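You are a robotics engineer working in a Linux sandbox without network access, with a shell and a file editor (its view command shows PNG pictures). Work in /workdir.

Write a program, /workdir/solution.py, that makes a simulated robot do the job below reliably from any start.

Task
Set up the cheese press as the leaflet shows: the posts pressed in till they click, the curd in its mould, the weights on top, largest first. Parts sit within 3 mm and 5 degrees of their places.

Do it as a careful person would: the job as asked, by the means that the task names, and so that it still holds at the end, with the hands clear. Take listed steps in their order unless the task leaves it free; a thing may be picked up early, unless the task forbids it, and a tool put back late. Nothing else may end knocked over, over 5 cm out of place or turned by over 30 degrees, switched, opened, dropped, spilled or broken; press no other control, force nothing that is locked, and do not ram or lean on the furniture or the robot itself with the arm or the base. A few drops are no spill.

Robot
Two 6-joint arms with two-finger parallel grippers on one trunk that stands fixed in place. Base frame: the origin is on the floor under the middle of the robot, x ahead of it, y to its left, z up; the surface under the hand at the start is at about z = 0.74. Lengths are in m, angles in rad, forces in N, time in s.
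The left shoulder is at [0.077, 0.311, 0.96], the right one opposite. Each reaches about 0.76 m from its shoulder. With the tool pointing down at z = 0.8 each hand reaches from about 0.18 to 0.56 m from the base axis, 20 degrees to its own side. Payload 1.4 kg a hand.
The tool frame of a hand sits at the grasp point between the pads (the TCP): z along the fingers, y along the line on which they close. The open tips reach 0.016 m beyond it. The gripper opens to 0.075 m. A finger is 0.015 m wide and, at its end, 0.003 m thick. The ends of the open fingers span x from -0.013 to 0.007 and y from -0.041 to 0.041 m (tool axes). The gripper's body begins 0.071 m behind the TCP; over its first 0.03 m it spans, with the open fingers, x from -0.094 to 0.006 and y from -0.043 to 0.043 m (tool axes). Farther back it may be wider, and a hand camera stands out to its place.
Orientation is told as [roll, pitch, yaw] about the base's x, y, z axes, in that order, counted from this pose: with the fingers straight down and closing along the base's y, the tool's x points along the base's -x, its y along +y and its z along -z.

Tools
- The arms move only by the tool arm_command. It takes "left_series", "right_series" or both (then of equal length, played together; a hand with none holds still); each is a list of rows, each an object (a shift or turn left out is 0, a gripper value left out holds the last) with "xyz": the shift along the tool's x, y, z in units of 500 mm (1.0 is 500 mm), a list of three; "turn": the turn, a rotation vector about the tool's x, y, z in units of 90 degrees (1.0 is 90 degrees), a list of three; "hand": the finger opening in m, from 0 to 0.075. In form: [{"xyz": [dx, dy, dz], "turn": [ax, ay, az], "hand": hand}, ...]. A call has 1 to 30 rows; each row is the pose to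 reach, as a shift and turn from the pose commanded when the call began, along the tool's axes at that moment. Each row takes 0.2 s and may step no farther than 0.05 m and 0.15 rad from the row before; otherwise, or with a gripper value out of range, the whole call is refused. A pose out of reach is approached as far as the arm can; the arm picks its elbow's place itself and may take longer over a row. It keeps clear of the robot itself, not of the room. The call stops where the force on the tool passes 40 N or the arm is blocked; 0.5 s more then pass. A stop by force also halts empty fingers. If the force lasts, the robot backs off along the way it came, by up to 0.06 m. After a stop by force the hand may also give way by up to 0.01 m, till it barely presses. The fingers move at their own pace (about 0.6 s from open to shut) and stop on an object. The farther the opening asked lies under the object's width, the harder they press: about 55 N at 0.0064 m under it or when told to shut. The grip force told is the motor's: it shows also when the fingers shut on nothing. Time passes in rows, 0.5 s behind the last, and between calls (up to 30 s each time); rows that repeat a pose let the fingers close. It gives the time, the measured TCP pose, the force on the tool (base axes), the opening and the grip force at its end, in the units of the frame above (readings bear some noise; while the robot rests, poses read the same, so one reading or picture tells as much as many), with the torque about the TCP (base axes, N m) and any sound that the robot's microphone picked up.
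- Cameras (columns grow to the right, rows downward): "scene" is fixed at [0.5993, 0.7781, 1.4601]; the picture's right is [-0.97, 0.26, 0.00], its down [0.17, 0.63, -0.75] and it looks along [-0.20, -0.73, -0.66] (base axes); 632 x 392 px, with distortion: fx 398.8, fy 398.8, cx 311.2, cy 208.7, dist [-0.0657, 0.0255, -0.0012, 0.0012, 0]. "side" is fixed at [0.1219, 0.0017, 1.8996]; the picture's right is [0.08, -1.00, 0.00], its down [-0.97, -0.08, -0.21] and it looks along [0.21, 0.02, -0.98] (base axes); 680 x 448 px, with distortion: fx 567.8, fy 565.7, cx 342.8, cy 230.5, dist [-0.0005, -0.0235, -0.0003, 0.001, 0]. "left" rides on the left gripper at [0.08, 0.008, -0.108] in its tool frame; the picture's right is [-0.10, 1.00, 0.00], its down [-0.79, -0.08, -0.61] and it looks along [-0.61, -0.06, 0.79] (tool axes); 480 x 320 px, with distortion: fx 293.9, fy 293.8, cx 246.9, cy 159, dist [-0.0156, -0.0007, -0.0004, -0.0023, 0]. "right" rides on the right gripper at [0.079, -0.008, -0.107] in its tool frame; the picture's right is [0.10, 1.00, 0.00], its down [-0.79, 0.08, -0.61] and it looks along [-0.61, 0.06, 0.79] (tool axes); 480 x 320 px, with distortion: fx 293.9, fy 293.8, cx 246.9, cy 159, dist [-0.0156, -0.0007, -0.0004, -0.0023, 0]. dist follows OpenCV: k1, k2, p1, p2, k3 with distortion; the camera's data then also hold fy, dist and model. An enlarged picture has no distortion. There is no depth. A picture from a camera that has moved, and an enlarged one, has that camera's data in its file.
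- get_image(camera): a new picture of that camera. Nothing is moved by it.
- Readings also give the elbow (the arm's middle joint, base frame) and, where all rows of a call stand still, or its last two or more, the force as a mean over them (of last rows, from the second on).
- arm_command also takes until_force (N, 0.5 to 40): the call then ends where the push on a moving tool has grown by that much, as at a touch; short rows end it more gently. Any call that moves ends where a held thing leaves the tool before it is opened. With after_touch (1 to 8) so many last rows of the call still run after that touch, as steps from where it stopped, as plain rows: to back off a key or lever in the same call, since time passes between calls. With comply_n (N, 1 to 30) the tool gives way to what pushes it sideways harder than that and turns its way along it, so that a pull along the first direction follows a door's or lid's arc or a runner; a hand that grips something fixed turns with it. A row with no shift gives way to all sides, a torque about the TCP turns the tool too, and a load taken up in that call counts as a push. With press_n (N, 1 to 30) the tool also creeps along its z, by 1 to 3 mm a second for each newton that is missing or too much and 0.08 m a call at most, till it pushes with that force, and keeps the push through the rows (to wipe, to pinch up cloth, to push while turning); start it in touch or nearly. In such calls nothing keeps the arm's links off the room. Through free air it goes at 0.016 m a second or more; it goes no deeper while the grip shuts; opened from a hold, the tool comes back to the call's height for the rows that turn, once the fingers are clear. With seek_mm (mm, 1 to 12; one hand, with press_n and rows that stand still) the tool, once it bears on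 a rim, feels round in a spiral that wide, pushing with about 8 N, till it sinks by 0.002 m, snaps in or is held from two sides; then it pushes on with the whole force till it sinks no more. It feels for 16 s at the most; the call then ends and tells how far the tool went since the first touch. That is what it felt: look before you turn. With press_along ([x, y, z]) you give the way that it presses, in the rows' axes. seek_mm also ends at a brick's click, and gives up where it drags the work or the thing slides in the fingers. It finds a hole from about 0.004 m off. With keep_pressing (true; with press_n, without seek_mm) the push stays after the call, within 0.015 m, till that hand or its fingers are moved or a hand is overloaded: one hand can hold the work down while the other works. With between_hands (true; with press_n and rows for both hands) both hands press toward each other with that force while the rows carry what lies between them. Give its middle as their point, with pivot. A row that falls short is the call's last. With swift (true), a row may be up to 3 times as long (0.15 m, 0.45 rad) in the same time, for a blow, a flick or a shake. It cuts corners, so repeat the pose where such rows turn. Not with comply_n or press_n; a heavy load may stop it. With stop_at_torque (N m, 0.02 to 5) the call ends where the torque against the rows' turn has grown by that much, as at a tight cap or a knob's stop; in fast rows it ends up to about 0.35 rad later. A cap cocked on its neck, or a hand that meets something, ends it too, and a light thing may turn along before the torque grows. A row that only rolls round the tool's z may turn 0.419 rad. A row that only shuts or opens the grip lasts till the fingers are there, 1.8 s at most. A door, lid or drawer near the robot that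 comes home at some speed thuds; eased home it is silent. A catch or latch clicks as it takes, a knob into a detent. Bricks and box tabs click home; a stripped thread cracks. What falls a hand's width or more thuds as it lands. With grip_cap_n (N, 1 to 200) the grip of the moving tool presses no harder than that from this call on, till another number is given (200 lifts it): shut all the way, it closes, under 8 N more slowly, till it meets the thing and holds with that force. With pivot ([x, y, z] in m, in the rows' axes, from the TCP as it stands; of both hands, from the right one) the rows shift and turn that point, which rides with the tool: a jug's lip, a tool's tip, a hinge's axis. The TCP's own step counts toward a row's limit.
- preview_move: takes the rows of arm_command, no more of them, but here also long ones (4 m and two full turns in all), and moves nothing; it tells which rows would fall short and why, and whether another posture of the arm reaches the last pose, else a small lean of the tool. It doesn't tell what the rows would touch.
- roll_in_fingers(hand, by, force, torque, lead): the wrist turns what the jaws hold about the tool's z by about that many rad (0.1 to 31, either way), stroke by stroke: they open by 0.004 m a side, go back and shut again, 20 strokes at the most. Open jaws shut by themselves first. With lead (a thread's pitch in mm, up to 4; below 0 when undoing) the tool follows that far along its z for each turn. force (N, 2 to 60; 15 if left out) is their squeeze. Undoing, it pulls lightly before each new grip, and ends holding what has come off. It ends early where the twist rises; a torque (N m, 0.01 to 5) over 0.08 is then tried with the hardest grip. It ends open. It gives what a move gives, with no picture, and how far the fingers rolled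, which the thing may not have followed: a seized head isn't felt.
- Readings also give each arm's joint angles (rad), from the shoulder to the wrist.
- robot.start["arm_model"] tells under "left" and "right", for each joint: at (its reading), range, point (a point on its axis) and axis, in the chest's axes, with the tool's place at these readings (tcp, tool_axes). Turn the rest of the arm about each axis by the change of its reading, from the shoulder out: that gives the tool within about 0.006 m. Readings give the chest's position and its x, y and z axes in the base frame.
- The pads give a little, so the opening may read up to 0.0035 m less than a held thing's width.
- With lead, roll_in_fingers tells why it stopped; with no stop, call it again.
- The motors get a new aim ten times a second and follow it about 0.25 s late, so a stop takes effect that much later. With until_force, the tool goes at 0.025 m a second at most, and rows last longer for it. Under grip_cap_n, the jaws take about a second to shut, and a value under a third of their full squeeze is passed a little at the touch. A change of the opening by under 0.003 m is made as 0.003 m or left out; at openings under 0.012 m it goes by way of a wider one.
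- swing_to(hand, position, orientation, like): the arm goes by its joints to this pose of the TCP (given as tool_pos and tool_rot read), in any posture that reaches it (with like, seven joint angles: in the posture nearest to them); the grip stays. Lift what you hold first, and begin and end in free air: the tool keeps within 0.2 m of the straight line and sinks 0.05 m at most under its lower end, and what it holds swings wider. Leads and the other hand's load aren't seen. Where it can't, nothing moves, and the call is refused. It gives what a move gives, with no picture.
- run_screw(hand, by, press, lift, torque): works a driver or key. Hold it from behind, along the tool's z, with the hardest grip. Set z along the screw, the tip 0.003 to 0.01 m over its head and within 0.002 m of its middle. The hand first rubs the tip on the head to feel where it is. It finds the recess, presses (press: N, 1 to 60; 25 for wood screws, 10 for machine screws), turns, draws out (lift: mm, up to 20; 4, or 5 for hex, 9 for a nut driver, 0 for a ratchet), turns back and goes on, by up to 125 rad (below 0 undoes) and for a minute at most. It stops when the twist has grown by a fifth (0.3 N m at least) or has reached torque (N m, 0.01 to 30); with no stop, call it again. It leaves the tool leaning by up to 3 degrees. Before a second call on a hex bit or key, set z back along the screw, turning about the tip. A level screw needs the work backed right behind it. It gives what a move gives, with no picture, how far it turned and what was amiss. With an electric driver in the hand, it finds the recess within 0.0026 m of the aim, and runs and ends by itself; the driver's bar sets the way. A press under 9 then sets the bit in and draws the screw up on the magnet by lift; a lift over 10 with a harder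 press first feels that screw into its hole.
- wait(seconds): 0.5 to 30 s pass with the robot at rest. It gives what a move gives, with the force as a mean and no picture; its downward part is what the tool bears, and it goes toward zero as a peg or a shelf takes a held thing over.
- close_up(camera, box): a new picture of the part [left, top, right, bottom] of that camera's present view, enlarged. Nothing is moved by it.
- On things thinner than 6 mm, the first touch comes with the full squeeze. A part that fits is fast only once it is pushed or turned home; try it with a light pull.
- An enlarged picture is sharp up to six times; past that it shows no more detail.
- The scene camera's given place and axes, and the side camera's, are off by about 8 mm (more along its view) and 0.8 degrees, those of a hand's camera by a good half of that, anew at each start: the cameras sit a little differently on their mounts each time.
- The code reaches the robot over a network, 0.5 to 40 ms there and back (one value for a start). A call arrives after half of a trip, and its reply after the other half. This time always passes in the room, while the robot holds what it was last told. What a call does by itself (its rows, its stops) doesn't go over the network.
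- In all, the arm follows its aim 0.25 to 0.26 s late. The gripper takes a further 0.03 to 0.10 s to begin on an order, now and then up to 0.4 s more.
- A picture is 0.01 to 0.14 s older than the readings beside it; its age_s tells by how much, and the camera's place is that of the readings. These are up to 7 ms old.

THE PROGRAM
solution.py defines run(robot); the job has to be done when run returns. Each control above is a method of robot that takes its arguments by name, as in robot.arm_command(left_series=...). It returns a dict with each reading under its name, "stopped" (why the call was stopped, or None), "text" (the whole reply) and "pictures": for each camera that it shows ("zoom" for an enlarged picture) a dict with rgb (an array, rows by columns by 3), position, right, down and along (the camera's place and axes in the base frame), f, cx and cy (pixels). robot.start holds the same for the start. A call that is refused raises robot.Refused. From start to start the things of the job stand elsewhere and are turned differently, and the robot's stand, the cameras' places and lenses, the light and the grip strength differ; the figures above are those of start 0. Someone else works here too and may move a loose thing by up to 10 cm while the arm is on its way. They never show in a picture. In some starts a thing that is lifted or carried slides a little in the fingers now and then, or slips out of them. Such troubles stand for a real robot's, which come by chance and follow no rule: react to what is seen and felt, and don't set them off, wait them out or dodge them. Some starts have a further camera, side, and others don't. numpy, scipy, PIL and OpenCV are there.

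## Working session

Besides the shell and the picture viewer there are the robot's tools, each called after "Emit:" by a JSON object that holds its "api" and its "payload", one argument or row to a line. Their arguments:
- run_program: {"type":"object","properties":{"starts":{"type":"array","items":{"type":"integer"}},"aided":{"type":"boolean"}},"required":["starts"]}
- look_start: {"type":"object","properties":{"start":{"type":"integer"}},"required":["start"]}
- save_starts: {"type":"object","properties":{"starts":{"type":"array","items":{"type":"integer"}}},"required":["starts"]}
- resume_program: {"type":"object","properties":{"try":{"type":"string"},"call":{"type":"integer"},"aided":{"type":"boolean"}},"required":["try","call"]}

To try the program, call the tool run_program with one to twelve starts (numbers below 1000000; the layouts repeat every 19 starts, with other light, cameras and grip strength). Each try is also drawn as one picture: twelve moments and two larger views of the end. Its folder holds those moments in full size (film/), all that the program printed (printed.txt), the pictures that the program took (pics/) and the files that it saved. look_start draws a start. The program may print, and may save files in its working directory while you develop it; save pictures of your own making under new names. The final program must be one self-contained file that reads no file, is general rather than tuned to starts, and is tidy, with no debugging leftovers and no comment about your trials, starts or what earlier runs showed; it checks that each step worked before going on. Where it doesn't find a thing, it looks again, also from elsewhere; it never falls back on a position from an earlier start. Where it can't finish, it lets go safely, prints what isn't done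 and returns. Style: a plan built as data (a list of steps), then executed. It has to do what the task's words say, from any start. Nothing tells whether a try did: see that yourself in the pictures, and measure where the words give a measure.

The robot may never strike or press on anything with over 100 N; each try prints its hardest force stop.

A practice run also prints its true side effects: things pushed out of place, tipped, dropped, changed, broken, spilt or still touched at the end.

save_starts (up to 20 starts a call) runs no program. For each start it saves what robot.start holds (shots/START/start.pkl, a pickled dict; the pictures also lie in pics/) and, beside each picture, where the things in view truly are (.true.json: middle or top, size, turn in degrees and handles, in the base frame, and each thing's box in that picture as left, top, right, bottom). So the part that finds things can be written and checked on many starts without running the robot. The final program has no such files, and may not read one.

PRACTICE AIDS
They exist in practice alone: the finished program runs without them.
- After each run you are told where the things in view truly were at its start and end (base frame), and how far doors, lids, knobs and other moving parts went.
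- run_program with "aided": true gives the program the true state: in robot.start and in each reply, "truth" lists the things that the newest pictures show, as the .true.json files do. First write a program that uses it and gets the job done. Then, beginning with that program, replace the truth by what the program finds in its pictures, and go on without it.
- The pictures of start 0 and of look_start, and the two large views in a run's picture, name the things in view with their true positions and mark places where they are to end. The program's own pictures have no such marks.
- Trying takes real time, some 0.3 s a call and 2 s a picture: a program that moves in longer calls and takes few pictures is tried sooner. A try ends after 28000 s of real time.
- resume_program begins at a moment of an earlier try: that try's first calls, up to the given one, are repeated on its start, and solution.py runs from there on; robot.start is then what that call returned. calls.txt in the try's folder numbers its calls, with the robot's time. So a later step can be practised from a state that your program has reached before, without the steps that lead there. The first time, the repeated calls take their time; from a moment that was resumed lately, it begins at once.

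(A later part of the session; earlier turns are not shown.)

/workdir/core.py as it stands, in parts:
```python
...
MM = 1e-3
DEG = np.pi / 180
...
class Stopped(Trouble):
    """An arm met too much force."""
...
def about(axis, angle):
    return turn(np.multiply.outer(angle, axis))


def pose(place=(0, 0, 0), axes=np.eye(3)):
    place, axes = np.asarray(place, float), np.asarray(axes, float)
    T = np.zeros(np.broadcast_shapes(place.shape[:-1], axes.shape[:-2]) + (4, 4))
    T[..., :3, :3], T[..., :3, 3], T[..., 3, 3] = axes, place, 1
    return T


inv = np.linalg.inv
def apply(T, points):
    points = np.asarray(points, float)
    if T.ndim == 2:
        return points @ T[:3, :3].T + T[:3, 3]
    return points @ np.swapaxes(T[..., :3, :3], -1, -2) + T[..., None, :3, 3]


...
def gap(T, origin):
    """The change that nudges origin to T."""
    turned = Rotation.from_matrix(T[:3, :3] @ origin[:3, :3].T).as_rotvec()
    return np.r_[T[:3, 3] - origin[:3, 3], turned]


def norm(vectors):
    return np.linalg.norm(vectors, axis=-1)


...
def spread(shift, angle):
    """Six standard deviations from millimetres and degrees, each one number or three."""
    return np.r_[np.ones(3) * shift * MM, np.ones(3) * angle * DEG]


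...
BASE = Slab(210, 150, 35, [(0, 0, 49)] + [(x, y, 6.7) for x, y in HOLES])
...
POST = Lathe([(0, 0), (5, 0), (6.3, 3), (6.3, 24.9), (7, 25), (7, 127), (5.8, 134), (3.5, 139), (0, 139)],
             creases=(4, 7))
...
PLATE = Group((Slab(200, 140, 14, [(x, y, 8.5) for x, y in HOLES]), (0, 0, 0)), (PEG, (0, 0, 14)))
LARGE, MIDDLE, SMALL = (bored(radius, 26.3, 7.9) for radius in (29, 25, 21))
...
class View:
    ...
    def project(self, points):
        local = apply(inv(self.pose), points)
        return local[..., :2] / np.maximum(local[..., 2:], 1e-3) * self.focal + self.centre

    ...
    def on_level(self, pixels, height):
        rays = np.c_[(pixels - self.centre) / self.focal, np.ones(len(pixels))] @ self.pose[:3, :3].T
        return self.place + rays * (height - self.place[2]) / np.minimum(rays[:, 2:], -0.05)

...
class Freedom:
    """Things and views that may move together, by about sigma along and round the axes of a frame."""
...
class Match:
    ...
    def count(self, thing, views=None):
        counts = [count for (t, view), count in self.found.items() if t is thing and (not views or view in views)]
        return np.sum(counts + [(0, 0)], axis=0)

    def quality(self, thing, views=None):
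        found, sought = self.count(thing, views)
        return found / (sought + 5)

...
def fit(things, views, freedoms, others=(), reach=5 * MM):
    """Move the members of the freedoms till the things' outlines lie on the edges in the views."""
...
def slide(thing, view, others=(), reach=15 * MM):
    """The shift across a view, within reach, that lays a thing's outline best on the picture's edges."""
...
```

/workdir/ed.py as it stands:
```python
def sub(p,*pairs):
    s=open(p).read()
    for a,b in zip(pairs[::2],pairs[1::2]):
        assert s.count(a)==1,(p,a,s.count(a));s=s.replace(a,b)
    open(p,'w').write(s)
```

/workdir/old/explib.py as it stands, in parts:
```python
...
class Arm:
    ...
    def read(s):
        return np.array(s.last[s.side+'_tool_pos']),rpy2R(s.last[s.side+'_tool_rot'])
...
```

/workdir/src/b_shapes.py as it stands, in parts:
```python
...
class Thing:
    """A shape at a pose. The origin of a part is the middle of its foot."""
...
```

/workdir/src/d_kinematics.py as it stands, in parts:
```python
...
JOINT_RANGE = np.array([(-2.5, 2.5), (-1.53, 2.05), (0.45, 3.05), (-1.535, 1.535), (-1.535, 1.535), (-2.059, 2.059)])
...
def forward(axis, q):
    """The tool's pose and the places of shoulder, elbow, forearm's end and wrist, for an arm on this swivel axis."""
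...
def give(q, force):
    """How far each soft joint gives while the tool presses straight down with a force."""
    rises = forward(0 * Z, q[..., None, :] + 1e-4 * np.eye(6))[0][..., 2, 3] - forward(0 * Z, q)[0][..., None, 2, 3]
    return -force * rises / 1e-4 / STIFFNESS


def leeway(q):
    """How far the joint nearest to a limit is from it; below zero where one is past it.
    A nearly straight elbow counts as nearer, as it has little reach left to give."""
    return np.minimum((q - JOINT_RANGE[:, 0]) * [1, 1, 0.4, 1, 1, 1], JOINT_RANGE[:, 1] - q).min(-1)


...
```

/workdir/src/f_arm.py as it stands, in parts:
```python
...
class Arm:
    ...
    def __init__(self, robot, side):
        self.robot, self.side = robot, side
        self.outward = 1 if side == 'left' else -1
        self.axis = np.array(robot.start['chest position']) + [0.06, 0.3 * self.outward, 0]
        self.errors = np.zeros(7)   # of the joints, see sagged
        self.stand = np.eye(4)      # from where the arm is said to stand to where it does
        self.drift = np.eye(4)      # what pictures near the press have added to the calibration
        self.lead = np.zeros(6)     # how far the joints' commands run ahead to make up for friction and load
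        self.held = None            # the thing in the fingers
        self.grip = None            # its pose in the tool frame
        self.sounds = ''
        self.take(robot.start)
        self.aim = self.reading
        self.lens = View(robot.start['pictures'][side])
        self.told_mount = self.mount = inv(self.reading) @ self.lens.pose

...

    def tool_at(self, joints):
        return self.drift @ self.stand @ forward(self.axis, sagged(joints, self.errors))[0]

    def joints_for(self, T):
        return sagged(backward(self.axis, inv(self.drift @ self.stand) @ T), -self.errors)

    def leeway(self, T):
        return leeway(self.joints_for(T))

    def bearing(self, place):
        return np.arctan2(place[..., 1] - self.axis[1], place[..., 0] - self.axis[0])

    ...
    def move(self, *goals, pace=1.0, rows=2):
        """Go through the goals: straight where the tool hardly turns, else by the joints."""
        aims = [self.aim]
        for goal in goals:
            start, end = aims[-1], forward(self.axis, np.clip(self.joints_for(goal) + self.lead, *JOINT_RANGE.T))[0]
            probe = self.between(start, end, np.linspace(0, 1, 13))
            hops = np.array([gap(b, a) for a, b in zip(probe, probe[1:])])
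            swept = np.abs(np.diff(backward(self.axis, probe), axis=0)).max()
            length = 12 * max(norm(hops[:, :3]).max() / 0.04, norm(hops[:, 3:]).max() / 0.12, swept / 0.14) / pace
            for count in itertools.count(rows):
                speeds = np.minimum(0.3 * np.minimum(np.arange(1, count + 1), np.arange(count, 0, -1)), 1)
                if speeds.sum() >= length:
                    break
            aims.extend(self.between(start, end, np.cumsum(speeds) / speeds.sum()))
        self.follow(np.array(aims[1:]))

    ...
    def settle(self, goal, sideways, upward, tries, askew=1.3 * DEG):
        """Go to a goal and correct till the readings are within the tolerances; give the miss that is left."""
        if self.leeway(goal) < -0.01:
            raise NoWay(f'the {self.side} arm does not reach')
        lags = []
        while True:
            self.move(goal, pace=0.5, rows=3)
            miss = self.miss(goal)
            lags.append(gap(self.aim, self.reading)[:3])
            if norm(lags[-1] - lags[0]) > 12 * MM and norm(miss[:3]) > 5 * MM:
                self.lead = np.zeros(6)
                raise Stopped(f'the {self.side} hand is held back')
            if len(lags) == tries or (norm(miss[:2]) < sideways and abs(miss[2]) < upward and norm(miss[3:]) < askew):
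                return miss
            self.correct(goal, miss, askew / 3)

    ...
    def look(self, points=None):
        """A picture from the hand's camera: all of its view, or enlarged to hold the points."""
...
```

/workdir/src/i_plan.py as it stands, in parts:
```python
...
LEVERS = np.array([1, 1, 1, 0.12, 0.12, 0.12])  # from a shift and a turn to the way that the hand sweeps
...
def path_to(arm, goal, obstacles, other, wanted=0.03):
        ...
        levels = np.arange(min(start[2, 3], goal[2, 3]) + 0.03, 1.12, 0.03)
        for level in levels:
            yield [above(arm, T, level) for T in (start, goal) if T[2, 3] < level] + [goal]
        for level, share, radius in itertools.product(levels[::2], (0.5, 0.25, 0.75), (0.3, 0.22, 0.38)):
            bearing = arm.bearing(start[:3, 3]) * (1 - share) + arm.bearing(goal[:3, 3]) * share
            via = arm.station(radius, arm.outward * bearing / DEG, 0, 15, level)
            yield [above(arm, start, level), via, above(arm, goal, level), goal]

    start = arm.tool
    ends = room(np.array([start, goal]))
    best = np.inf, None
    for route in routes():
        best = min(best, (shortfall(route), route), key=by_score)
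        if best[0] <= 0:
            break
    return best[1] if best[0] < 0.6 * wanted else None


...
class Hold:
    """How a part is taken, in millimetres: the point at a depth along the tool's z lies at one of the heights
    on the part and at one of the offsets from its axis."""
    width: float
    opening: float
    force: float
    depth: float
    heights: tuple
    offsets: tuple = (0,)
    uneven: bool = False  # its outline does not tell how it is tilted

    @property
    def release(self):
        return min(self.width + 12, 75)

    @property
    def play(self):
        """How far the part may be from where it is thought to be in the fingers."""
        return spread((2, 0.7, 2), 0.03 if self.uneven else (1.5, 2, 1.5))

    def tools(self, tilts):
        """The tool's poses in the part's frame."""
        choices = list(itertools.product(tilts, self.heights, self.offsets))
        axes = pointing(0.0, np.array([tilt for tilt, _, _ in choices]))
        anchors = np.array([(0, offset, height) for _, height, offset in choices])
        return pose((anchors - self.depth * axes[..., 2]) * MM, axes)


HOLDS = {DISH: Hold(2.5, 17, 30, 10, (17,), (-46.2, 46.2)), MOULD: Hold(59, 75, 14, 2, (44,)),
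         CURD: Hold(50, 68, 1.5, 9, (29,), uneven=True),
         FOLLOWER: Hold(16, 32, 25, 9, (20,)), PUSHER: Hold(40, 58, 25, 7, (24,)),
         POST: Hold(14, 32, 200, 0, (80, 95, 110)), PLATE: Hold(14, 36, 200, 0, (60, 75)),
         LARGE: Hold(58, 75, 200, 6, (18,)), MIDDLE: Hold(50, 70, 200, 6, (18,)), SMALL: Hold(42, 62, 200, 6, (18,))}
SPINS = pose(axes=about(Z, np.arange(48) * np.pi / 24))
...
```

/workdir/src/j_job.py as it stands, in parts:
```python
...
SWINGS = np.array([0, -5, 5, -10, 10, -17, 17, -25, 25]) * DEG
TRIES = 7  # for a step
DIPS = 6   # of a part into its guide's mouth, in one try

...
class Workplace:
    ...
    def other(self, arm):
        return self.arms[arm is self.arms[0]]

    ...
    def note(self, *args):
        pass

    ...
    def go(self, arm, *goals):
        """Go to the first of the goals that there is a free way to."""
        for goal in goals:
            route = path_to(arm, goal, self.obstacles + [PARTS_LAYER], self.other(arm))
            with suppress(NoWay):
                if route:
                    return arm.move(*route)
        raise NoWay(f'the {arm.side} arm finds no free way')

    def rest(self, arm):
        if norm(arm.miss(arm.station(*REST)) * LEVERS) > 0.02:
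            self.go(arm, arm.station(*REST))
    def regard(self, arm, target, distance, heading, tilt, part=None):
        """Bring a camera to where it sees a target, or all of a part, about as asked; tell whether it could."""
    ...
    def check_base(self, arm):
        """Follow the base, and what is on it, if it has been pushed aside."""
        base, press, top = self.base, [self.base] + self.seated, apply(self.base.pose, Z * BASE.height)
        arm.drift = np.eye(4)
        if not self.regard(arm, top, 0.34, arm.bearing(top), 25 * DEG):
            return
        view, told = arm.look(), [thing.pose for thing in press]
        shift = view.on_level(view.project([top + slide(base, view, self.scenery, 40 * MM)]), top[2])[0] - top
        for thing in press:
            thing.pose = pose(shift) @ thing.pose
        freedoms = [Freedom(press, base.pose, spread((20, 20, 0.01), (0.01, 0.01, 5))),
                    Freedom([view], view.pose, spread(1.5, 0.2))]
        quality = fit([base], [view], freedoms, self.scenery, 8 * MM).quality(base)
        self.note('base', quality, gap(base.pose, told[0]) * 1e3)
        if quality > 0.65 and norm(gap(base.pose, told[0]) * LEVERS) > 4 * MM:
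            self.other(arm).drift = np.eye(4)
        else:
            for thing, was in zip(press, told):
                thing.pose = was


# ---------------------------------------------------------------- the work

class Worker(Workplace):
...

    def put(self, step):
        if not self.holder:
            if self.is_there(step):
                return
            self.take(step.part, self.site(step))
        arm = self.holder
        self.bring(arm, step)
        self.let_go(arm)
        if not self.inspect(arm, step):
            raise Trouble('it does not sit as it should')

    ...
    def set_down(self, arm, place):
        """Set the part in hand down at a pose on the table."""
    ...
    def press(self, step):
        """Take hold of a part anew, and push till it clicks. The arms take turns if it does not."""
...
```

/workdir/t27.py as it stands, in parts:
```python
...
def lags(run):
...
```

```bash
cd /workdir; cp -r src old/src_028; cat replay.py; cat ed.py; sed -n 1,107p src/a_head.py
```

```text
"""Replay a logged run through a solution file. usage: replay(run, sol, hook); fits are recorded in FITS with the call number."""
import pickle,glob,os,sys,copy,numpy as np,types,cv2
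from PIL import Image
class Done(BaseException): pass
class Replayer:
    class Refused(Exception): pass
    def __init__(s,run,until=10**9):
        d=pickle.load(open(f'{run}/log.pkl','rb'));s.start=d['start'];s.log=d['calls'];s.calls=[];s.until=until
        files=sorted(glob.glob(f'{run}/pics/*_zoom.png'),key=lambda f:int(os.path.basename(f).split('_')[0]));k=0
        for name,kw,r in s.log:
            if name=='close_up' and 'pictures' in r: r['pictures']['zoom']['file']=files[k];k+=1
    def __getattr__(s,name):
        def call(**kw):
            i=len(s.calls)
            if i>=min(len(s.log),s.until): raise Done
            n,k,r=s.log[i]
            if n!=name: print('DIVERGED at',i+1,n,name);raise Done
            s.calls.append(0)
            if 'refused' in r: raise s.Refused(r['refused'])
            if n=='close_up':
                p=dict(r['pictures']['zoom']);p['rgb']=np.array(Image.open(p['file']).convert('RGB'));return dict(r,pictures={'zoom':p})
            return r
        return call
def module(path):
    src=open(path).read()
    if 'import pickle as _pickle' in src: src=src[:src.index('import pickle as _pickle')]
    m=types.ModuleType('sol');sys.modules['sol']=m;exec(compile(src,path,'exec'),m.__dict__);return m
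def record(run,sol,until=10**9,since=0):
    m=module(sol);r=Replayer(run,until);F=[];fit=m.fit
    def snap(xs): return [copy.copy(x) for x in xs]
    def spy(things,views,freedoms,others=(),reach=0.005):
        if len(r.calls)<since: return fit(things,views,freedoms,others,reach)
        before=snap(things),snap(views);match=fit(things,views,freedoms,others,reach)
        F.append(dict(call=len(r.calls),who=sys._getframe(1).f_code.co_name,before=before,things=snap(things),views=snap(views),others=snap([o for o in others if o not in things]),q=[match.quality(t) for t in things]));return match
    m.fit=spy
    try: m.run(r)
    except Done: pass
    except Exception as e: print('ended:',repr(e))
    return m,F,r
def paint(m,f,i,scale=1,crop=None):
    v=f['views'][i];im=cv2.resize(v.rgb,None,fx=scale,fy=scale,interpolation=cv2.INTER_CUBIC)
    for t in f['things']:
        for p in m.outline(t,v,f['others']+f['things'])[1]: cv2.circle(im,tuple(np.round(((p+0.5)*scale-0.5)*16).astype(int).tolist()),12,(255,0,255),-1,cv2.LINE_AA,4)
    if crop is not None:
        c=((v.project(crop[0])+.5)*scale).astype(int);h=crop[1];im=np.pad(im,((h,h),(h,h),(0,0)))[c[1]:c[1]+2*h,c[0]:c[0]+2*h]
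    return im
def sub(p,*pairs):
    s=open(p).read()
    for a,b in zip(pairs[::2],pairs[1::2]):
        assert s.count(a)==1,(p,a,s.count(a));s=s.replace(a,b)
    open(p,'w').write(s)
"""Set up the cheese press in the order that its leaflet shows.

Each arm first calibrates its joints and its camera on the press's base. The
parts are found by fitting their outlines to the hand cameras' pictures. One
hand then brings a part to its seat while the other watches from the side.
Lengths are in metres and angles in radians; shapes are written in millimetres.
"""
import copy
import itertools
from contextlib import contextmanager, suppress
from dataclasses import dataclass
from functools import lru_cache
from operator import itemgetter

import cv2
import numpy as np
from scipy.optimize import least_squares
from scipy.spatial import ConvexHull
from scipy.spatial.transform import Rotation

MM = 1e-3
DEG = np.pi / 180
X, Y, Z = np.eye(3)
by_score = itemgetter(0)


class Trouble(Exception):
    """A step did not go as it should."""


class NotFound(Trouble):
    """A part is nowhere on the table."""


class NoWay(Trouble):
    """An arm cannot get to a pose without coming too near to something."""


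class Stopped(Trouble):
    """An arm met too much force."""


# ---------------------------------------------------------------- poses

def turn(vector):
    """The rotation matrix of a rotation vector, or of each of many."""
    vector = np.asarray(vector, float)
    if vector.ndim == 1:
        return cv2.Rodrigues(vector)[0]
    return Rotation.from_rotvec(vector.reshape(-1, 3)).as_matrix().reshape(vector.shape + (3,))


def about(axis, angle):
    return turn(np.multiply.outer(angle, axis))


def pose(place=(0, 0, 0), axes=np.eye(3)):
    place, axes = np.asarray(place, float), np.asarray(axes, float)
    T = np.zeros(np.broadcast_shapes(place.shape[:-1], axes.shape[:-2]) + (4, 4))
    T[..., :3, :3], T[..., :3, 3], T[..., 3, 3] = axes, place, 1
    return T


inv = np.linalg.inv


def apply(T, points):
    points = np.asarray(points, float)
    if T.ndim == 2:
        return points @ T[:3, :3].T + T[:3, 3]
    return points @ np.swapaxes(T[..., :3, :3], -1, -2) + T[..., None, :3, 3]


def raised(T, height):
    return pose(np.multiply.outer(height, Z)) @ T


def nudged(T, change):
    """T shifted by change[:3] and turned about its own origin by change[3:]."""
    return pose(T[:3, 3] + change[:3], turn(change[3:]) @ T[:3, :3])


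def gap(T, origin):
    """The change that nudges origin to T."""
    turned = Rotation.from_matrix(T[:3, :3] @ origin[:3, :3].T).as_rotvec()
    return np.r_[T[:3, 3] - origin[:3, 3], turned]


def norm(vectors):
    return np.linalg.norm(vectors, axis=-1)


def swing(start, end):
    """The least rotation that takes one unit vector to another."""
    axis = np.cross(start, end)
    return turn(axis / (norm(axis) + 1e-12) * np.arctan2(norm(axis), start @ end))


def lean(T):
    return np.arccos(np.clip(T[2, 2], -1, 1))


def spread(shift, angle):
    """Six standard deviations from millimetres and degrees, each one number or three."""
    return np.r_[np.ones(3) * shift * MM, np.ones(3) * angle * DEG]
```

```bash
cd /workdir; cat src/e_vision.py; cat fake.py
```

```text
# ---------------------------------------------------------------- fitting outlines to pictures

class View:
    """An undistorted picture with the pose of its camera, and the hand that carries the camera."""

    def __init__(self, picture):
        self.rgb = picture['rgb']
        self.focal, self.centre = picture['f'], np.array([picture['cx'], picture['cy']])
        axes = Rotation.from_matrix(np.c_[picture['right'], picture['down'], picture['along']]).as_matrix()
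        self.pose = pose(picture['position'], axes)
        self.tones = cv2.GaussianBlur(np.sqrt(self.rgb.astype(np.float32) + 8) * 16, (0, 0), 0.8)
        self.joints = self.hand = self.mount = None

    @property
    def place(self):
        return self.pose[:3, 3]

    def project(self, points):
        local = apply(inv(self.pose), points)
        return local[..., :2] / np.maximum(local[..., 2:], 1e-3) * self.focal + self.centre

    def scale(self, point):
        """Pixels to a metre at a point."""
        return self.focal / max((point - self.place) @ self.pose[:3, 2], 0.03)

    def on_level(self, pixels, height):
        rays = np.c_[(pixels - self.centre) / self.focal, np.ones(len(pixels))] @ self.pose[:3, :3].T
        return self.place + rays * (height - self.place[2]) / np.minimum(rays[:, 2:], -0.05)

    def sample(self, image, pixels):
        pixels = pixels.astype(np.float32)
        return cv2.remap(image, pixels[..., 0], pixels[..., 1], cv2.INTER_LINEAR, borderMode=cv2.BORDER_REPLICATE)

    def sees(self, points, others=()):
        pixels = self.project(points)
        seen = ((pixels > 4) & (pixels < np.array(self.rgb.shape[1::-1]) - 5)).all(1)
        blocks = [(thing, 0.7 * MM) for thing in others]
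        if self.hand:
            blocks.append((Thing(self.hand, self.pose @ inv(self.mount)), 1.5 * MM))
        return seen & unhidden(points, self.place, blocks, seen)


def unhidden(points, eye, blocks, asked):
    """Which of the points asked for are behind none of the blocks: things, each grown by a margin."""
    free = asked.copy()
    way = points - eye
    for thing, margin in blocks:
        towards = thing.middle - eye
        nearest = way * np.clip(way @ towards / (way * way).sum(1), 0, 1)[:, None]
        close = np.flatnonzero(free & (norm(nearest - towards) < thing.shape.size + margin))
        if len(close):
            back = inv(thing.pose)
            free[close] = ~thing.shape.hides(apply(back, points[close]), apply(back, eye), margin)
    return free


def outline(thing, view, others=()):
    """Points on a thing's visible edges (in its own frame), their pixels, and the edges' normals in the picture."""
    eye = apply(inv(thing.pose), view.place)
    points, tangents = thing.shape.edges(eye, 6 / view.scale(thing.middle))
    shown = view.sees(apply(thing.pose, points), [other for other in others if other is not thing])
    shown[shown] = ~thing.shape.hides(points[shown], eye, -0.1 * MM)
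    points, tangents = points[shown], tangents[shown]
    pixels = view.project(apply(thing.pose, points))
    along = view.project(apply(thing.pose, points + 0.1 * MM * tangents)) - pixels
    return points, pixels, along[:, ::-1] * [-1, 1] / (norm(along)[:, None] + 1e-12)


def crossings(view, pixels, normals, reach):
    """Along each normal, the offsets and strengths of the picture's edges that run across it."""
    offsets = np.arange(-reach - 2, reach + 3)
    across = pixels[:, None] + offsets[:, None] * normals[:, None]
    left, middle, right = (view.sample(view.tones, across + side * normals[:, None, ::-1] * [1, -1])
                           for side in (-1.5, 0, 1.5))
    mean = (left + middle + right) / 3
    slope = norm(mean[:, 2:] - mean[:, :-2]) / 2
    before, at, after = slope[:, :-2], slope[:, 1:-1], slope[:, 2:]
    strength = at - norm(left - right)[:, 2:-2] / 3
    peak = (at >= before) & (at > after) & (strength > 0.8)
    exact = offsets[2:-2] + peak * 0.5 * (before - after) / np.minimum(before - 2 * at + after, -1e-6)
    return exact, strength * peak


@dataclass
class Freedom:
    """Things and views that may move together, by about sigma along and round the axes of a frame."""
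    members: list
    frame: np.ndarray
    sigma: np.ndarray


@dataclass
class Match:
    found: dict              # for each thing and view, the edge points that were found and that were looked for
    information: np.ndarray  # the inverse covariance of the freedoms

    def count(self, thing, views=None):
        counts = [count for (t, view), count in self.found.items() if t is thing and (not views or view in views)]
        return np.sum(counts + [(0, 0)], axis=0)

    def quality(self, thing, views=None):
        found, sought = self.count(thing, views)
        return found / (sought + 5)

    def worst(self, thing):
        """The quality in the view that bears a thing out least."""
        return min([(found + 4) / (sought + 5) for (t, _), (found, sought) in self.found.items() if t is thing] or [0])


def fit(things, views, freedoms, others=(), reach=5 * MM):
    """Move the members of the freedoms till the things' outlines lie on the edges in the views."""
    others = set(things) | set(others)
    weights = np.concatenate([freedom.sigma for freedom in freedoms]) ** -2.0
    moved = np.zeros(len(weights))
    widths = [reach]
    while widths[-1] > 0.35 * MM:
        widths.append(widths[-1] / 1.6)
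    for width in widths:
        traces = []
        for thing, view in itertools.product(things, views):
            points, pixels, normals = outline(thing, view, others)
            if len(points):
                blur = max(1.2, width * view.scale(thing.middle))
                traces.append((thing, view, points, pixels, normals, blur,
                               *crossings(view, pixels, normals, int(2 * blur + 2))))
        for _ in range(3):
            information, pull, found = np.diag(weights), -weights * moved, {}
            for thing, view, points, pixels, normals, blur, offsets, strengths in traces:
                world = apply(thing.pose, points)
                local = apply(inv(view.pose), world)
                misses = offsets - ((view.project(world) - pixels) * normals).sum(1)[:, None]
                best = (strengths / (strengths + 6) * np.exp(-0.5 * (misses / blur) ** 2)).argmax(1)
                miss, strength = (values[np.arange(len(best)), best] for values in (misses, strengths))
                trust = strength / (strength + 4) * np.clip(1 - (miss / 2 / blur) ** 2, 0, 1) ** 2 / blur ** 2
                shift = np.c_[normals, -(normals * local[:, :2]).sum(1) / local[:, 2]] * view.focal / local[:, 2:]
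                shift = shift @ view.pose[:3, :3].T
                slopes = np.zeros((len(points), len(freedoms), 6))
                for i, freedom in enumerate(freedoms):
                    sign = (thing in freedom.members) - (view in freedom.members)
                    if sign:
                        axes, origin = freedom.frame[:3, :3], freedom.frame[:3, 3]
                        slopes[:, i] = sign * np.c_[shift @ axes, np.cross(world - origin, shift) @ axes]
                slopes = slopes.reshape(len(points), -1)
                information += slopes.T @ (slopes * trust[:, None])
                pull += slopes.T @ (trust * miss)
                found[thing, view] = ((np.abs(miss) < 1.1 * blur) & (strength > 1.2)).sum(), len(points)
            change = np.linalg.solve(information, pull)
            moved += change
            for freedom, step in zip(freedoms, change.reshape(-1, 6)):
                motion = freedom.frame @ pose(step[:3], turn(step[3:])) @ inv(freedom.frame)
                freedom.frame = motion @ freedom.frame
                for member in freedom.members:
                    member.pose = motion @ member.pose
    return Match(found, information)


def loose(thing, shift, angle):
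    """The freedom of one thing about its middle, along the room's axes."""
    return Freedom([thing], pose(thing.middle), spread(shift, angle))


def slide(thing, view, others=(), reach=15 * MM):
    """The shift across a view, within reach, that lays a thing's outline best on the picture's edges."""
    points, pixels, normals = outline(thing, view, others)
    if len(points) < 10:
        return np.zeros(3)
    scale = view.scale(thing.middle)
    step = max(1.5, reach * scale / 14)
    steps = np.arange(-reach * scale // step, reach * scale // step + 1) * step
    shifts = np.stack(np.meshgrid(steps, steps), -1).reshape(-1, 2)
    smooth = cv2.GaussianBlur(view.tones, (0, 0), 0.6 * step)
    gx, gy = (view.sample(cv2.Sobel(smooth, -1, *order, scale=step / 16), pixels[:, None] + shifts)
              for order in ((1, 0), (0, 1)))
    nx, ny = normals.T[..., None, None]
    strength = np.maximum(norm(gx * nx + gy * ny) - 2 * norm(gx * ny - gy * nx), 0)
    score = (strength / (strength + 3)).mean(0) * (1 - 0.1 * (norm(shifts) / (reach * scale)) ** 2)
    return view.pose[:3, :2] @ shifts[score.argmax()] / scale


def along_axis(thing, views, others, offsets):
    """Of some shifts along a thing's own axis, the one that lays its outline best on the pictures' edges."""
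    others = [other for other in others if other is not thing]

    def support(offset):
        moved, total = Thing(thing.shape, thing.pose @ pose(Z * offset)), 0
        for view in views:
            points, pixels, normals = outline(moved, view, others)
            if len(points):
                strengths = crossings(view, pixels, normals, round(max(1.5, MM * view.scale(moved.middle))))[1].max(1)
                total += (strengths / (strengths + 3) - 0.35).sum()
        return total

    return max(offsets, key=support)


def refit(thing, views, others, frame, sigma, swings):
    """Follow a thing that may have slid along its axis or swung about a frame's y axis; give the fit's quality."""
    others = [other for other in others if other is not thing]
    best = -1, None
    for angle in swings:
        trial = Thing(thing.shape, frame @ pose(axes=about(Y, angle)) @ inv(frame) @ thing.pose)
        match = fit([trial], views, [Freedom([trial], frame, sigma)], others, 4 * MM)
        slid = along_axis(trial, views, others, np.arange(-39, 7, 1.5) * MM)
        if abs(slid) > 2 * MM:
            moved = Thing(thing.shape, trial.pose @ pose(Z * slid))
            again = fit([moved], views, [Freedom([moved], frame, sigma)], others, 3 * MM)
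            if again.count(moved) @ [1, -0.5] > match.count(trial) @ [1, -0.5]:
                trial, match = moved, again
        best = max(best, (match.quality(trial) - 0.06 * bool(angle), trial.pose), key=by_score)
        if match.worst(trial) > 0.72:
            break
    quality, thing.pose = best
    return quality


# offline smoke test: a robot with perfect joints and black pictures, true things put in by hand
from tplan import *
import core
core.print=lambda *a:None
class Fake:
    class Refused(Exception): pass
    def __init__(s,start):
        s.start=start;s.state=dict(start);s.state['stopped']=None;s.calls=[];s.T={};s.rows=0
        for k in('left','right'): s.T[k]=pose(start[k+'_tool_pos'],Rotation.from_euler('xyz',start[k+'_tool_rot']).as_matrix()@FINGERS_DOWN)
        s.M={k:inv(s.T[k])@View(start['pictures'][k]).pose for k in s.T}
    def arm_command(s,**kw):
        s.calls.append(kw)
        for k in s.T:
            T0=s.T[k]
            for r in kw.get(k+'_series',[]):
                T=T0@pose(np.array(r.get('xyz',[0,0,0]))*.5,turn(np.array(r.get('turn',[0.,0,0]))*np.pi/2));g=gap(T,s.T[k]);s.rows+=1
                assert norm(g[:3])<=0.05 and norm(g[3:])<=0.15,g
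                s.T[k]=T
                if 'hand' in r: s.state[k+'_gripper_width']=r['hand'] or s.width
            s.state[k+'_tool_pos']=s.T[k][:3,3];s.state[k+'_tool_rot']=Rotation.from_matrix(s.T[k][:3,:3]@FINGERS_DOWN).as_euler('xyz')
            m=1 if k=='left' else -1;q=backward(np.array(s.start['chest position'])+[0.06,0.3*m,0],s.T[k])
            s.state[k+'_joint angles']=[-m*q[0],q[1],0,q[2],q[3],m*q[4]+np.pi/2,m*q[5]]
        return dict(s.state)
    def close_up(s,camera,box):
        s.calls.append(box);C=s.T[camera]@s.M[camera];z=480/(box[2]-box[0])
        return {'pictures':{'zoom':dict(rgb=np.zeros((320,480,3),np.uint8),f=294*z,cx=(247-box[0])*z,cy=(159-box[1])*z,position=C[:3,3],right=C[:3,0],down=C[:3,1],along=C[:3,2])}}
def one(s):
    r=Fake(pickle.load(open(f'shots/{s}/start.pkl','rb')));P=Worker(r);W=world(s);t=time.time();o=[]
    for a in P.arms: a.move(a.station(*REST))
    P.things={'the '+{'large':'large weight','middle':'middle weight','small':'small weight'}.get(k,k) if 'post' not in k else f'post {int(k[4])+1}':v for k,v in W.items()}
    far=max(W['rack'].place[0],W['base'].place[0])/MM+45
    P.fixtures.append(Thing(Convex([(x,y,z) for y in(-300,300) for x,z in((far,740),(far+135,1010),(far+400,1010),(far+400,740))]),np.eye(4)))
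    P.middles={a:np.array([.4,.28*a.outward,.75]) for a in P.arms}
    P.check_base=lambda *a:None;P.spot=lambda *a:True;P.check_grip=lambda *a:None;P.measure=lambda *a:1
    def note(k,*a):
        if k=='pushed': P.arms[0].sounds='snap'
        if k=='grasp' and a[0].score<0.6: o.append(f'{step.part} g{a[0].score:.1f}')
        if k=='grasp' and type(step) is Press: o.append(f'P{a[0].arm.side[0]}{a[0].score:.1f}/{np.degrees(np.arcsin(a[0].tool[2,0]))*-1:.0f}')
        if k=='closed' and type(step) is Put and a[0].side!=('left' if step.part[4:8] not in('plat','larg','midd','smal') else 'right'): o.append(f'{step.part} by {a[0].side}')
        if k in('trouble','staged'): o.append(f'{step.part} {k} {a[0] if a else ""}')
    P.note=note
    holes=sorted(HOLES,key=lambda h:-norm(apply(W['base'].pose,np.r_[h,0]*MM)-P.arms[0].axis))
    for step in leaflet_steps(holes):
        r.width=HOLDS[P.things[step.part].shape].width*MM
        try: P.do(step)
        except Trouble as e: o.append(f'FAIL {e}');break
    return f'{s} {list(dict.fromkeys(o))} calls {len(r.calls)} t {time.time()-t:.0f}'
if __name__=='__main__':
    with mp.Pool(2) as P:
        for l in P.imap(one,eval(sys.argv[1])): print(l,flush=True)
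```

```bash
cd /workdir; cat src/g_find.py
```

```text
# ---------------------------------------------------------------- finding things

def peaks(image, apart, count, least):
    """The pixels (column, row) of an image's highest local maxima."""
    rows, columns = np.nonzero((image >= cv2.dilate(image, np.ones((apart, apart)))) & (image > least))
    return np.c_[columns, rows][np.argsort(-image[rows, columns])[:count]]


def holes_in_wood(view):
    """The pixels of small dark spots in light wood."""
    tones = cv2.GaussianBlur(view.tones, (0, 0), 1.2)
    width = int(view.focal / 26) * 2 + 1
    around = cv2.morphologyEx(tones, cv2.MORPH_CLOSE, cv2.getStructuringElement(cv2.MORPH_ELLIPSE, (width, width)))
    wooden = around[..., 0] > 1.05 * around[..., 2]
    depth = cv2.GaussianBlur(1 - tones[..., 1] / around[..., 1], (0, 0), width / 10)
    return peaks(depth * wooden, width, 25, 0.1).astype(float)


def hole_patterns(view, height, level):
    """Rough poses of a slab of this height whose top, at this level, would have three or four of its holes on spots."""
    spots = view.on_level(holes_in_wood(view), level)[:, :2] @ [1, 1j]
    holes = np.array(HOLES) @ [1, 1j] * MM
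    found = {}
    for first, second in itertools.permutations(spots, 2):
        stretch = (second - first) / (holes[1] - holes[0])
        if not 0.8 < abs(stretch) < 1.25:
            continue
        misses = np.abs(first + (holes - holes[0])[:, None] * stretch - spots)
        hit = misses.min(1) < 0.03
        if hit.sum() >= 3:
            chosen = misses.argmin(1)[hit]
            spin, middle = np.polyfit(holes[hit], spots[chosen], 1)
            T = pose([middle.real, middle.imag, level - height], about(Z, np.angle(spin)))
            found[frozenset(chosen)] = np.minimum(misses.min(1), 0.02).sum(), T
    return [T for _, T in sorted(found.values(), key=by_score)]


CELL = 2.5 * MM
GRID = np.stack(np.meshgrid(np.arange(0.14, 0.78, CELL), np.arange(-0.68, 0.72, CELL)), -1)


def on_grid(level):
    return np.dstack([GRID, np.full(GRID.shape[:2], level)])


def shifted(image, shift):
    """An image of the grid whose cells show what lies this far from them."""
    matrix = np.c_[np.eye(2), -np.asarray(shift) / CELL]
    return cv2.warpAffine(image, matrix, image.shape[1::-1])


def in_sight(view, level, others):
    """Which cells of the grid a view sees at a level, judged on a coarser grid."""
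    coarse = on_grid(level)[::4, ::4]
    seen = view.sees(coarse.reshape(-1, 3), others).reshape(coarse.shape[:2])
    return cv2.resize(seen.astype(np.float32), GRID.shape[1::-1], interpolation=cv2.INTER_NEAREST)


def likeness(tones, shape):
    """How much each of these tones is the colour of a shape, from 0 to 1."""
    colour, tolerance = np.array(COLOURS[shape], np.float32)
    red, green, blue = np.moveaxis(tones, -1, 0)
    features = np.stack([green, np.log(red / green), np.log(blue / green)], -1)
    return 1 / (1 + (((features - colour) / tolerance) ** 2).sum(-1) / 2) ** 2


def colour_match(thing, views, others):
    """The likeness of the pixels that a thing covers."""
    points = apply(thing.pose, thing.shape.skin * [0.6, 0.6, 0.7] + Z * 0.15 * thing.shape.height)
    if thing.shape is FOLLOWER:
        points = apply(thing.pose, circle(0.017, 0.005, 24)[0])
    others = [other for other in others if other is not thing]
    tones = [view.sample(view.tones, view.project(points)[None])[0][view.sees(points, others)] for view in views]
    tones = np.concatenate(tones)
    return np.median(likeness(tones, thing.shape)) if len(tones) else 0


def round_spots(shape, views, others, level):
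    """Places where the views show a band of a shape's colour at this level, ringed by edges at about its radius."""
    radius, total, weight = shape.radius, 0, 0.3
    cells = np.arange(-int(radius / CELL), int(radius / CELL) + 1) * CELL / radius
    band = np.abs(np.hypot(cells, cells[:, None]) - 0.65) < 0.2
    play = cv2.getStructuringElement(cv2.MORPH_ELLIPSE, (5, 5))
    for view in views:
        seen = in_sight(view, level, others)
        tones = view.sample(view.tones, view.project(on_grid(level)))
        gx, gy = (cv2.Sobel(tones, -1, *order, scale=1 / 8) for order in ((1, 0), (0, 1)))
        ring = 0
        for x, y, _ in circle(1, 0, 16)[0][:8].tolist():
            edge = np.maximum(norm(gx * x + gy * y) - norm(gx * y - gy * x), 0)
            edge = cv2.dilate(edge / (edge + 4), play) * seen
            ring = ring + (shifted(edge, (radius * x, radius * y)) + shifted(edge, (-radius * x, -radius * y))) / 16
        patch = cv2.filter2D(likeness(tones, shape) * seen, -1, band / band.sum())
        share = cv2.blur(seen, (int(2 * radius / CELL),) * 2) ** 2 / (1 + (norm(GRID - view.place[:2]) / 0.3) ** 4)
        total, weight = total + share * patch * ring ** 4, weight + share
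    score = cv2.GaussianBlur(total / weight, (0, 0), 1.2)
    return [GRID[row, column] for column, row in peaks(score, int(radius / CELL) * 2 + 1, 6, 0.0005)]


def best_views(views, thing, others, count=4):
    """The views that show most of a thing."""
    shown = [len(outline(thing, view, others)[0]) for view in views]
    return [views[i] for i in np.argsort(shown)[::-1][:count] if shown[i] >= 20]


def telling(shape):
    """The quality of a fit that shows a part to be there. The white follower and the bright posts have faint edges."""
    return 0.5 if shape in (FOLLOWER, POST) else 0.62


def fit_from(starts, shape, views, others, shift, angle, reach):
    """Fit a shape from each of some poses; give the best quality and its thing. The first one's lean is favoured."""
    best = 0, None
    for start in starts:
        thing, copies = Thing(shape, start), [copy.copy(view) for view in views]
        play = [Freedom([view], view.pose, spread(1, 0.15)) for view in copies[1:]]
        match = fit([thing], copies, [loose(thing, shift, angle)] + play, others, reach)
        otherwise = lean(inv(starts[0]) @ thing.pose) > 5 * DEG
        best = max(best, (match.quality(thing) - 0.04 * otherwise, thing), key=by_score)
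        if best[0] > 0.88:
            break
    return best


def leanings(T, shape, angle, count=6):
    """A pose set upright, and then leant by an angle to all sides, about the shape's middle."""
    middle = apply(T, shape.middle)
    return [pose(middle, turn(way * angle)) @ pose(-shape.middle) for way in [0 * Z, *circle(1, 0, count)[0]]]


def find_round(shapes, views, others):
    """Round parts of one colour that stand or lean somewhere on the table."""
    level, candidates = BOARD - 0.003, []
    for shape in shapes:
        for spot in round_spots(shape, views, others, level + (0.007 if shape is FOLLOWER else shape.height)):
            guess = Thing(shape, pose([*spot, level]))
            chosen = best_views(views, guess, others)
            if not chosen or overlaps(guess, others):
                continue
            starts = leanings(guess.pose, shape, 15 * DEG)
            quality, thing = fit_from(starts, shape, chosen, others, (6, 6, 4), 7, 7 * MM)
            if quality > telling(shape) and abs(thing.middle[2] - guess.middle[2]) < 0.014:
                candidates.append((quality * colour_match(thing, chosen, others) ** 0.25, thing))
                if candidates[-1][0] > 0.8 and len(shapes) == 1:
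                    break
    found = {}
    for score, thing in sorted(candidates, key=by_score, reverse=True):
        if score > 0.4 and thing.shape not in found and not overlaps(thing, found.values()):
            found[thing.shape] = thing
    return found


def overlaps(thing, others):
    return any(other.shape.distance(apply(inv(other.pose), thing.middle)) < 0.5 * min(thing.shape.radius, 0.02)
               for other in others if other is not PLATFORM)


def rod_support(views, others, level, way):
    """For each cell of the grid: how well the views show the two sides of a post whose middle is there."""
    middles, total, weight = on_grid(level), 0, 0.5
    for view in views:
        smooth = cv2.GaussianBlur(view.tones, (0, 0), 1.0)
        gx, gy = (cv2.Sobel(smooth, -1, *order, scale=1 / 8) for order in ((1, 0), (0, 1)))
        across = np.cross(middles - view.place, way)
        across *= POST.radius / norm(across)[..., None]
        along = view.project(middles + 0.01 * way) - view.project(middles)
        tx, ty = np.moveaxis(along / (norm(along)[..., None] + 1e-9), -1, 0)[..., None].astype(np.float32)
        for distance in np.linspace(-0.045, 0.045, 5):
            centres = middles + distance * way
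            seen = shifted(in_sight(view, centres[0, 0, 2], others), distance * way[:2])
            for side in (-1, 1):
                pixels = view.project(centres + side * across)
                x, y = view.sample(gx, pixels), view.sample(gy, pixels)
                edge = np.maximum(norm(x * ty - y * tx) - 3 * norm(x * tx + y * ty), 0)
                total, weight = total + seen * edge / (edge + 3) / 10, weight + seen / 10
    return cv2.GaussianBlur((total / weight).astype(np.float32), (0, 0), 0.8)


def find_rack(views, others):
    """The rack and its four posts."""
    support = rod_support(views, others, BOARD + 0.08, Z)
    holes = np.c_[RACK_HOLES, np.zeros(4)] * MM
    headings = np.arange(-14, 15) * DEG
    scores = np.array([sum(shifted(support, (about(Z, heading) @ hole)[:2]) for hole in holes) for heading in headings])
    for column, row in peaks(scores.max(0), 11, 4, 0.3):
        rack = Thing(RACK, pose([*GRID[row, column], BOARD], about(Z, headings[scores[:, row, column].argmax()])))
        posts = [Thing(POST, rack.pose @ pose(hole)) for hole in holes]
        chosen = [copy.copy(view) for view in best_views(views, posts[1], others, 5)]
        freedoms = [Freedom([rack] + posts, rack.pose, spread((5, 5, 3), (0.5, 0.5, 2)))]
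        freedoms += [Freedom([view], view.pose, spread(1, 0.15)) for view in chosen]
        match = fit(posts, chosen, freedoms, others + [rack], 3 * MM)
        if min(match.quality(post) for post in posts) > 0.5:
            return [rack] + posts
    return None


def find_post(holes, views, others):
    """A post that stands in one of some holes."""
    best = 0.65, None
    for hole in holes:
        guess = Thing(POST, hole)
        chosen = best_views(views, guess, others)
        if chosen and not overlaps(guess, others):
            best = max(best, fit_from([hole], POST, chosen, others, (3, 3, 0.5), 0.1, 3 * MM), key=by_score)
    return best[1]


def find_plate(views, others):
    slab = PLATE.members[0][0]
    best = 0.6, None
    for view in views:
        for T in hole_patterns(view, slab.height, BOARD + slab.height)[:3]:
            chosen = best_views(views, Thing(PLATE, T), others)
            if chosen and not any(norm(other.place[:2] - T[:2, 3]) < 0.08 for other in others if other.shape is BASE):
                best = max(best, fit_from([T], PLATE, chosen, others, 6, 7, 6 * MM), key=by_score)
        if best[0] > 0.85:
            break
    return best[1]
```

```bash
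cd /workdir; cat > e1.py <<'E'
from ed import sub
sub('src/d_kinematics.py','[1, 1, 0.4, 1, 1, 1]','[1, 1, 0.25, 1, 1, 1]')
sub('src/f_arm.py',
'''    def tool_at(self, joints):''',
'''    @property
    def load(self):
        return HOLDS[self.held.shape].weight if self.held else 0

    def strained(self, limit):
        """Tell whether the tool lags behind its command by more than this, its load's sag and friction aside."""
        unloaded = forward(self.axis, self.joints - give(self.joints, self.load))[0]
        return norm(gap(self.aim, unloaded)[:3]) > limit + 2 * MM * self.load

    def tool_at(self, joints):''',
'''            start, end = aims[-1], forward(self.axis, np.clip(self.joints_for(goal) + self.lead, *JOINT_RANGE.T))[0]
''','''            joints = self.joints_for(goal)
            joints = np.clip(joints - give(joints, self.load) + self.lead, *JOINT_RANGE.T)
            start, end = aims[-1], forward(self.axis, joints)[0]
''',
'''        lags = []
        while True:
            self.move(goal, pace=0.5, rows=3)
            miss = self.miss(goal)
            lags.append(gap(self.aim, self.reading)[:3])
            if norm(lags[-1] - lags[0]) > 12 * MM and norm(miss[:3]) > 5 * MM:
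                self.lead = np.zeros(6)
                raise Stopped(f'the {self.side} hand is held back')
            if len(lags) == tries or (norm(miss[:2]) < sideways and abs(miss[2]) < upward and norm(miss[3:]) < askew):
                return miss
''','''        for attempt in itertools.count(1):
            self.move(goal, pace=0.5, rows=3)
            miss = self.miss(goal)
            if self.strained(15 * MM) and norm(miss[:3]) > 5 * MM:
                self.lead = np.zeros(6)
                raise Stopped(f'the {self.side} hand is held back')
            if attempt == tries or (norm(miss[:2]) < sideways and abs(miss[2]) < upward and norm(miss[3:]) < askew):
                return miss
''',
'''run ahead to make up for friction and load''','''run ahead to make up for friction''')
sub('src/i_plan.py',
'''    start = arm.tool
    ends''','''    if arm.leeway(goal) < 0:
        return None
    start = arm.tool
    ends''',
'''    uneven: bool = False  # its outline''','''    weight: float = 0     # in newtons, where it makes the arm sag
    uneven: bool = False  # its outline''',
'''         POST: Hold(14, 32, 200, 0, (80, 95, 110)), PLATE: Hold(14, 36, 200, 0, (60, 75)),
         LARGE: Hold(58, 75, 200, 6, (18,)), MIDDLE: Hold(50, 70, 200, 6, (18,)), SMALL: Hold(42, 62, 200, 6, (18,))}''',
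'''         POST: Hold(14, 32, 200, 0, (80, 95, 110)), PLATE: Hold(14, 36, 200, 0, (60, 75), weight=3.2),
         LARGE: Hold(58, 75, 200, 6, (18,), weight=4.3), MIDDLE: Hold(50, 70, 200, 6, (18,), weight=3.3),
         SMALL: Hold(42, 62, 200, 6, (18,), weight=2.3)}''')
sub('src/g_find.py','''def find_plate(views, others):''','''def base_motion(press, view, others):
    """How the base has moved, with the parts on it; nothing if the view does not show it."""
    top = apply(press[0].pose, Z * BASE.height)
    for reaches, angle in [((40,), 0)] + [((110, 30), angle) for angle in (0, -9, 9, -18, 18)]:
        eye = copy.copy(view)
        trial = [Thing(thing.shape, pose(top, about(Z, angle * DEG)) @ pose(-top) @ thing.pose) for thing in press]
        base = trial[0]
        for reach in reaches:
            was = apply(base.pose, Z * BASE.height)
            shift = eye.on_level(eye.project([was + slide(base, eye, others + trial, reach * MM)]), top[2])[0] - was
            for thing in trial:
                thing.pose = pose(shift) @ thing.pose
        freedoms = [Freedom(trial, base.pose, spread((20, 20, 0.01), (0.01, 0.01, 5))),
                    Freedom([eye], eye.pose, spread(1.5, 0.2))]
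        if fit([base], [eye], freedoms, others + trial, 8 * MM).quality(base) > 0.65:
            return base.pose @ inv(press[0].pose)
    return np.eye(4)


def find_plate(views, others):''')
s=open('src/j_job.py').read()
a=s.index('        base, press, top = self.base, [self.base]');b=s.index('# ---------------------------------------------------------------- the work')
s=s[:a]+'''        press, top = [self.base] + self.seated, apply(self.base.pose, Z * BASE.height)
        arm.drift = np.eye(4)
        if not self.regard(arm, top, 0.34, arm.bearing(top), 25 * DEG):
            return
        motion = base_motion(press, arm.look(), [thing for thing in self.scenery if thing not in press])
        self.note('base', gap(motion @ self.base.pose, self.base.pose) * 1e3)
        if norm(gap(motion @ self.base.pose, self.base.pose) * LEVERS) > 4 * MM:
            self.other(arm).drift = np.eye(4)
            for thing in press:
                thing.pose = motion @ thing.pose


'''+s[b:]
open('src/j_job.py','w').write(s)
sub('src/j_job.py','''                if route:
                    return arm.move(*route)
''','''                if route:
                    arm.move(*route)
                    if arm.strained(30 * MM):
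                        raise Stopped(f'the {arm.side} arm has met something')
                    return
''',
'''    def put(self, step):
        if not self.holder:''','''    def put(self, step):
        if self.holder and self.tries == TRIES // 2:
            self.set_down(self.holder, self.origin)
        if not self.holder:''',
'''TRIES = 7  # for a step
DIPS = 6   #''','''TRIES = 9  # for a step; half way through them, a part that is still in hand is put back and taken anew
DIPS = 6   #''')
E
python e1.py; grep -n "class Thing" -B2 -A16 src/b_shapes.py; python build.py devlog.py; time OMP_NUM_THREADS=1 python fake.py 'range(19)'
```

```text
178-
179-@dataclass(eq=False)
180:class Thing:
181-    """A shape at a pose. The origin of a part is the middle of its foot."""
182-    shape: object
183-    pose: np.ndarray
184-
185-    @property
186-    def place(self):
187-        return self.pose[:3, 3]
188-
189-    @property
190-    def middle(self):
191-        return apply(self.pose, self.shape.middle)
192-
193-
0 ['Pr0.9/10', 'Pl0.9/20', 'Pr1.0/10', 'Pl0.9/10'] calls 395 t 25
1 ['Pr0.9/10', 'Pl0.9/10', 'Pl0.7/-5', 'Pl0.9/5'] calls 393 t 27
2 ['Pr0.9/25', 'Pr0.9/10', 'Pl0.9/15', 'Pl0.9/10', 'the plate trouble the right hand is held back', 'the large weight trouble the right hand is held back', 'FAIL 9 tries have failed'] calls 368 t 19
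3 ['the curd staged [420. 280. 750.]', 'Pr1.0/10', 'Pr0.9/15', 'Pr0.9/10'] calls 456 t 26
4 ['Pr0.9/10', 'Pl0.9/10'] calls 399 t 26
5 ['Pr0.9/20', 'Pl0.9/25', 'Pr0.9/10', 'Pl0.9/10', 'the plate trouble the right hand is held back', 'FAIL 9 tries have failed'] calls 332 t 18
6 ['the curd staged [400. 280. 750.]', 'Pr0.8/40', 'Pl0.8/35', 'Pr0.9/20', 'Pl0.9/15', 'the plate trouble the right hand is held back', 'FAIL 9 tries have failed'] calls 386 t 16
7 ['Pr0.9/20', 'Pr0.9/10', 'Pl0.9/20', 'Pl0.9/10', 'the large weight trouble the right hand is held back', 'FAIL 9 tries have failed'] calls 391 t 23
8 ['the curd staged [400. 280. 750.]', 'Pr0.9/15', 'Pr0.9/10', 'Pl0.9/15', 'Pl0.9/10', 'the plate trouble the right hand is held back', 'the large weight trouble the right hand is held back', 'FAIL 9 tries have failed'] calls 438 t 23
9 ['Pl0.9/10', 'Pr0.9/10', 'Pl1.0/10', 'the small weight trouble the right hand is held back', 'FAIL 9 tries have failed'] calls 460 t 28
10 ['Pr0.9/25', 'Pl0.9/30', 'Pl0.9/10', 'the plate trouble the right hand is held back', 'FAIL 9 tries have failed'] calls 331 t 19
11 ['Pr0.9/30', 'Pr0.9/10', 'Pl0.9/20', 'Pl0.9/10', 'the plate trouble the right hand is held back', 'FAIL 9 tries have failed'] calls 341 t 20
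12 ['Pr0.9/15', 'Pl0.9/20', 'Pr1.0/10', 'Pl0.9/10'] calls 396 t 27
13 ['Pr0.9/20', 'Pr0.9/10', 'Pl0.9/20', 'Pl0.9/10', 'the large weight trouble the right hand is held back', 'FAIL 9 tries have failed'] calls 392 t 24
14 ['Pr0.9/10', 'Pr0.9/15', 'Pr0.9/5', 'Pl0.9/10'] calls 399 t 27
15 ['Pl0.9/25', 'Pl0.9/10', 'the plate trouble the right hand is held back', 'FAIL 9 tries have failed'] calls 329 t 20
16 ['the curd staged [380. 300. 750.]', 'Pl0.9/10', 'Pl1.0/10', 'Pl0.9/-0', 'the large weight trouble the right hand is held back', 'FAIL 9 tries have failed'] calls 438 t 28
17 ['Pr0.9/10', 'Pr0.9/15', 'Pr1.0/10'] calls 396 t 23
18 ['Pr0.9/30', 'Pr0.9/10', 'Pl0.9/25', 'Pl0.9/10', 'the plate trouble the right hand is held back', 'FAIL 9 tries have failed'] calls 332 t 18
real	3m47.425s
user	7m9.204s
sys	0m3.658s
```

```bash
cd /workdir; sed -i 's/^core.print=lambda \*a:None/core.print=lambda *a:None\nfor h in HOLDS.values(): h.weight=0/' fake.py; time OMP_NUM_THREADS=1 python fake.py '[2,5,6,7,8,9,10,11,13,15,16,18]'; grep -c " base " runs/028_*/notes.txt
```

```text
2 ['Pr0.9/25', 'Pr0.9/10', 'Pl0.9/15', 'Pl0.9/10'] calls 396 t 20
5 ['Pr0.9/20', 'Pl0.9/25', 'Pr0.9/10', 'Pl0.9/10'] calls 389 t 20
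6 ['the curd staged [400. 280. 750.]', 'Pr0.8/40', 'Pl0.8/35', 'Pr0.9/20', 'Pl0.9/15', 'the middle weight g0.3'] calls 439 t 18
7 ['Pr0.9/20', 'Pr0.9/10', 'Pl0.9/20', 'Pl0.9/10'] calls 386 t 23
8 ['the curd staged [400. 280. 750.]', 'Pr0.9/15', 'Pr0.9/10', 'Pl0.9/15', 'Pl0.9/10'] calls 433 t 23
9 ['Pl0.9/10', 'Pr0.9/10', 'Pl1.0/10'] calls 388 t 25
10 ['Pr0.9/25', 'Pl0.9/30', 'Pl0.9/10'] calls 383 t 21
11 ['Pr0.9/30', 'Pr0.9/10', 'Pl0.9/20', 'Pl0.9/10', 'the middle weight g0.5'] calls 395 t 21
13 ['Pr0.9/20', 'Pr0.9/10', 'Pl0.9/20', 'Pl0.9/10'] calls 389 t 23
15 ['Pl0.9/25', 'Pl0.9/10', 'the middle weight staged [ 400. -280.  750.]'] calls 399 t 21
16 ['the curd staged [380. 300. 750.]', 'Pl0.9/10', 'Pl1.0/10', 'Pl0.9/-0'] calls 435 t 27
18 ['Pr0.9/30', 'Pr0.9/10', 'Pl0.9/25', 'Pl0.9/10', 'the large weight g0.3'] calls 385 t 20
runs/028_start115/notes.txt:9
runs/028_start120/notes.txt:7
runs/028_start123/notes.txt:1
runs/028_start134/notes.txt:7
runs/028_start135/notes.txt:1
runs/028_start137/notes.txt:1
runs/028_start138/notes.txt:1
runs/028_start139/notes.txt:2
runs/028_start141/notes.txt:2
runs/028_start145/notes.txt:3
runs/028_start146/notes.txt:1
runs/028_start147/notes.txt:2
real	2m11.768s
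user	4m17.547s
sys	0m2.227s
```

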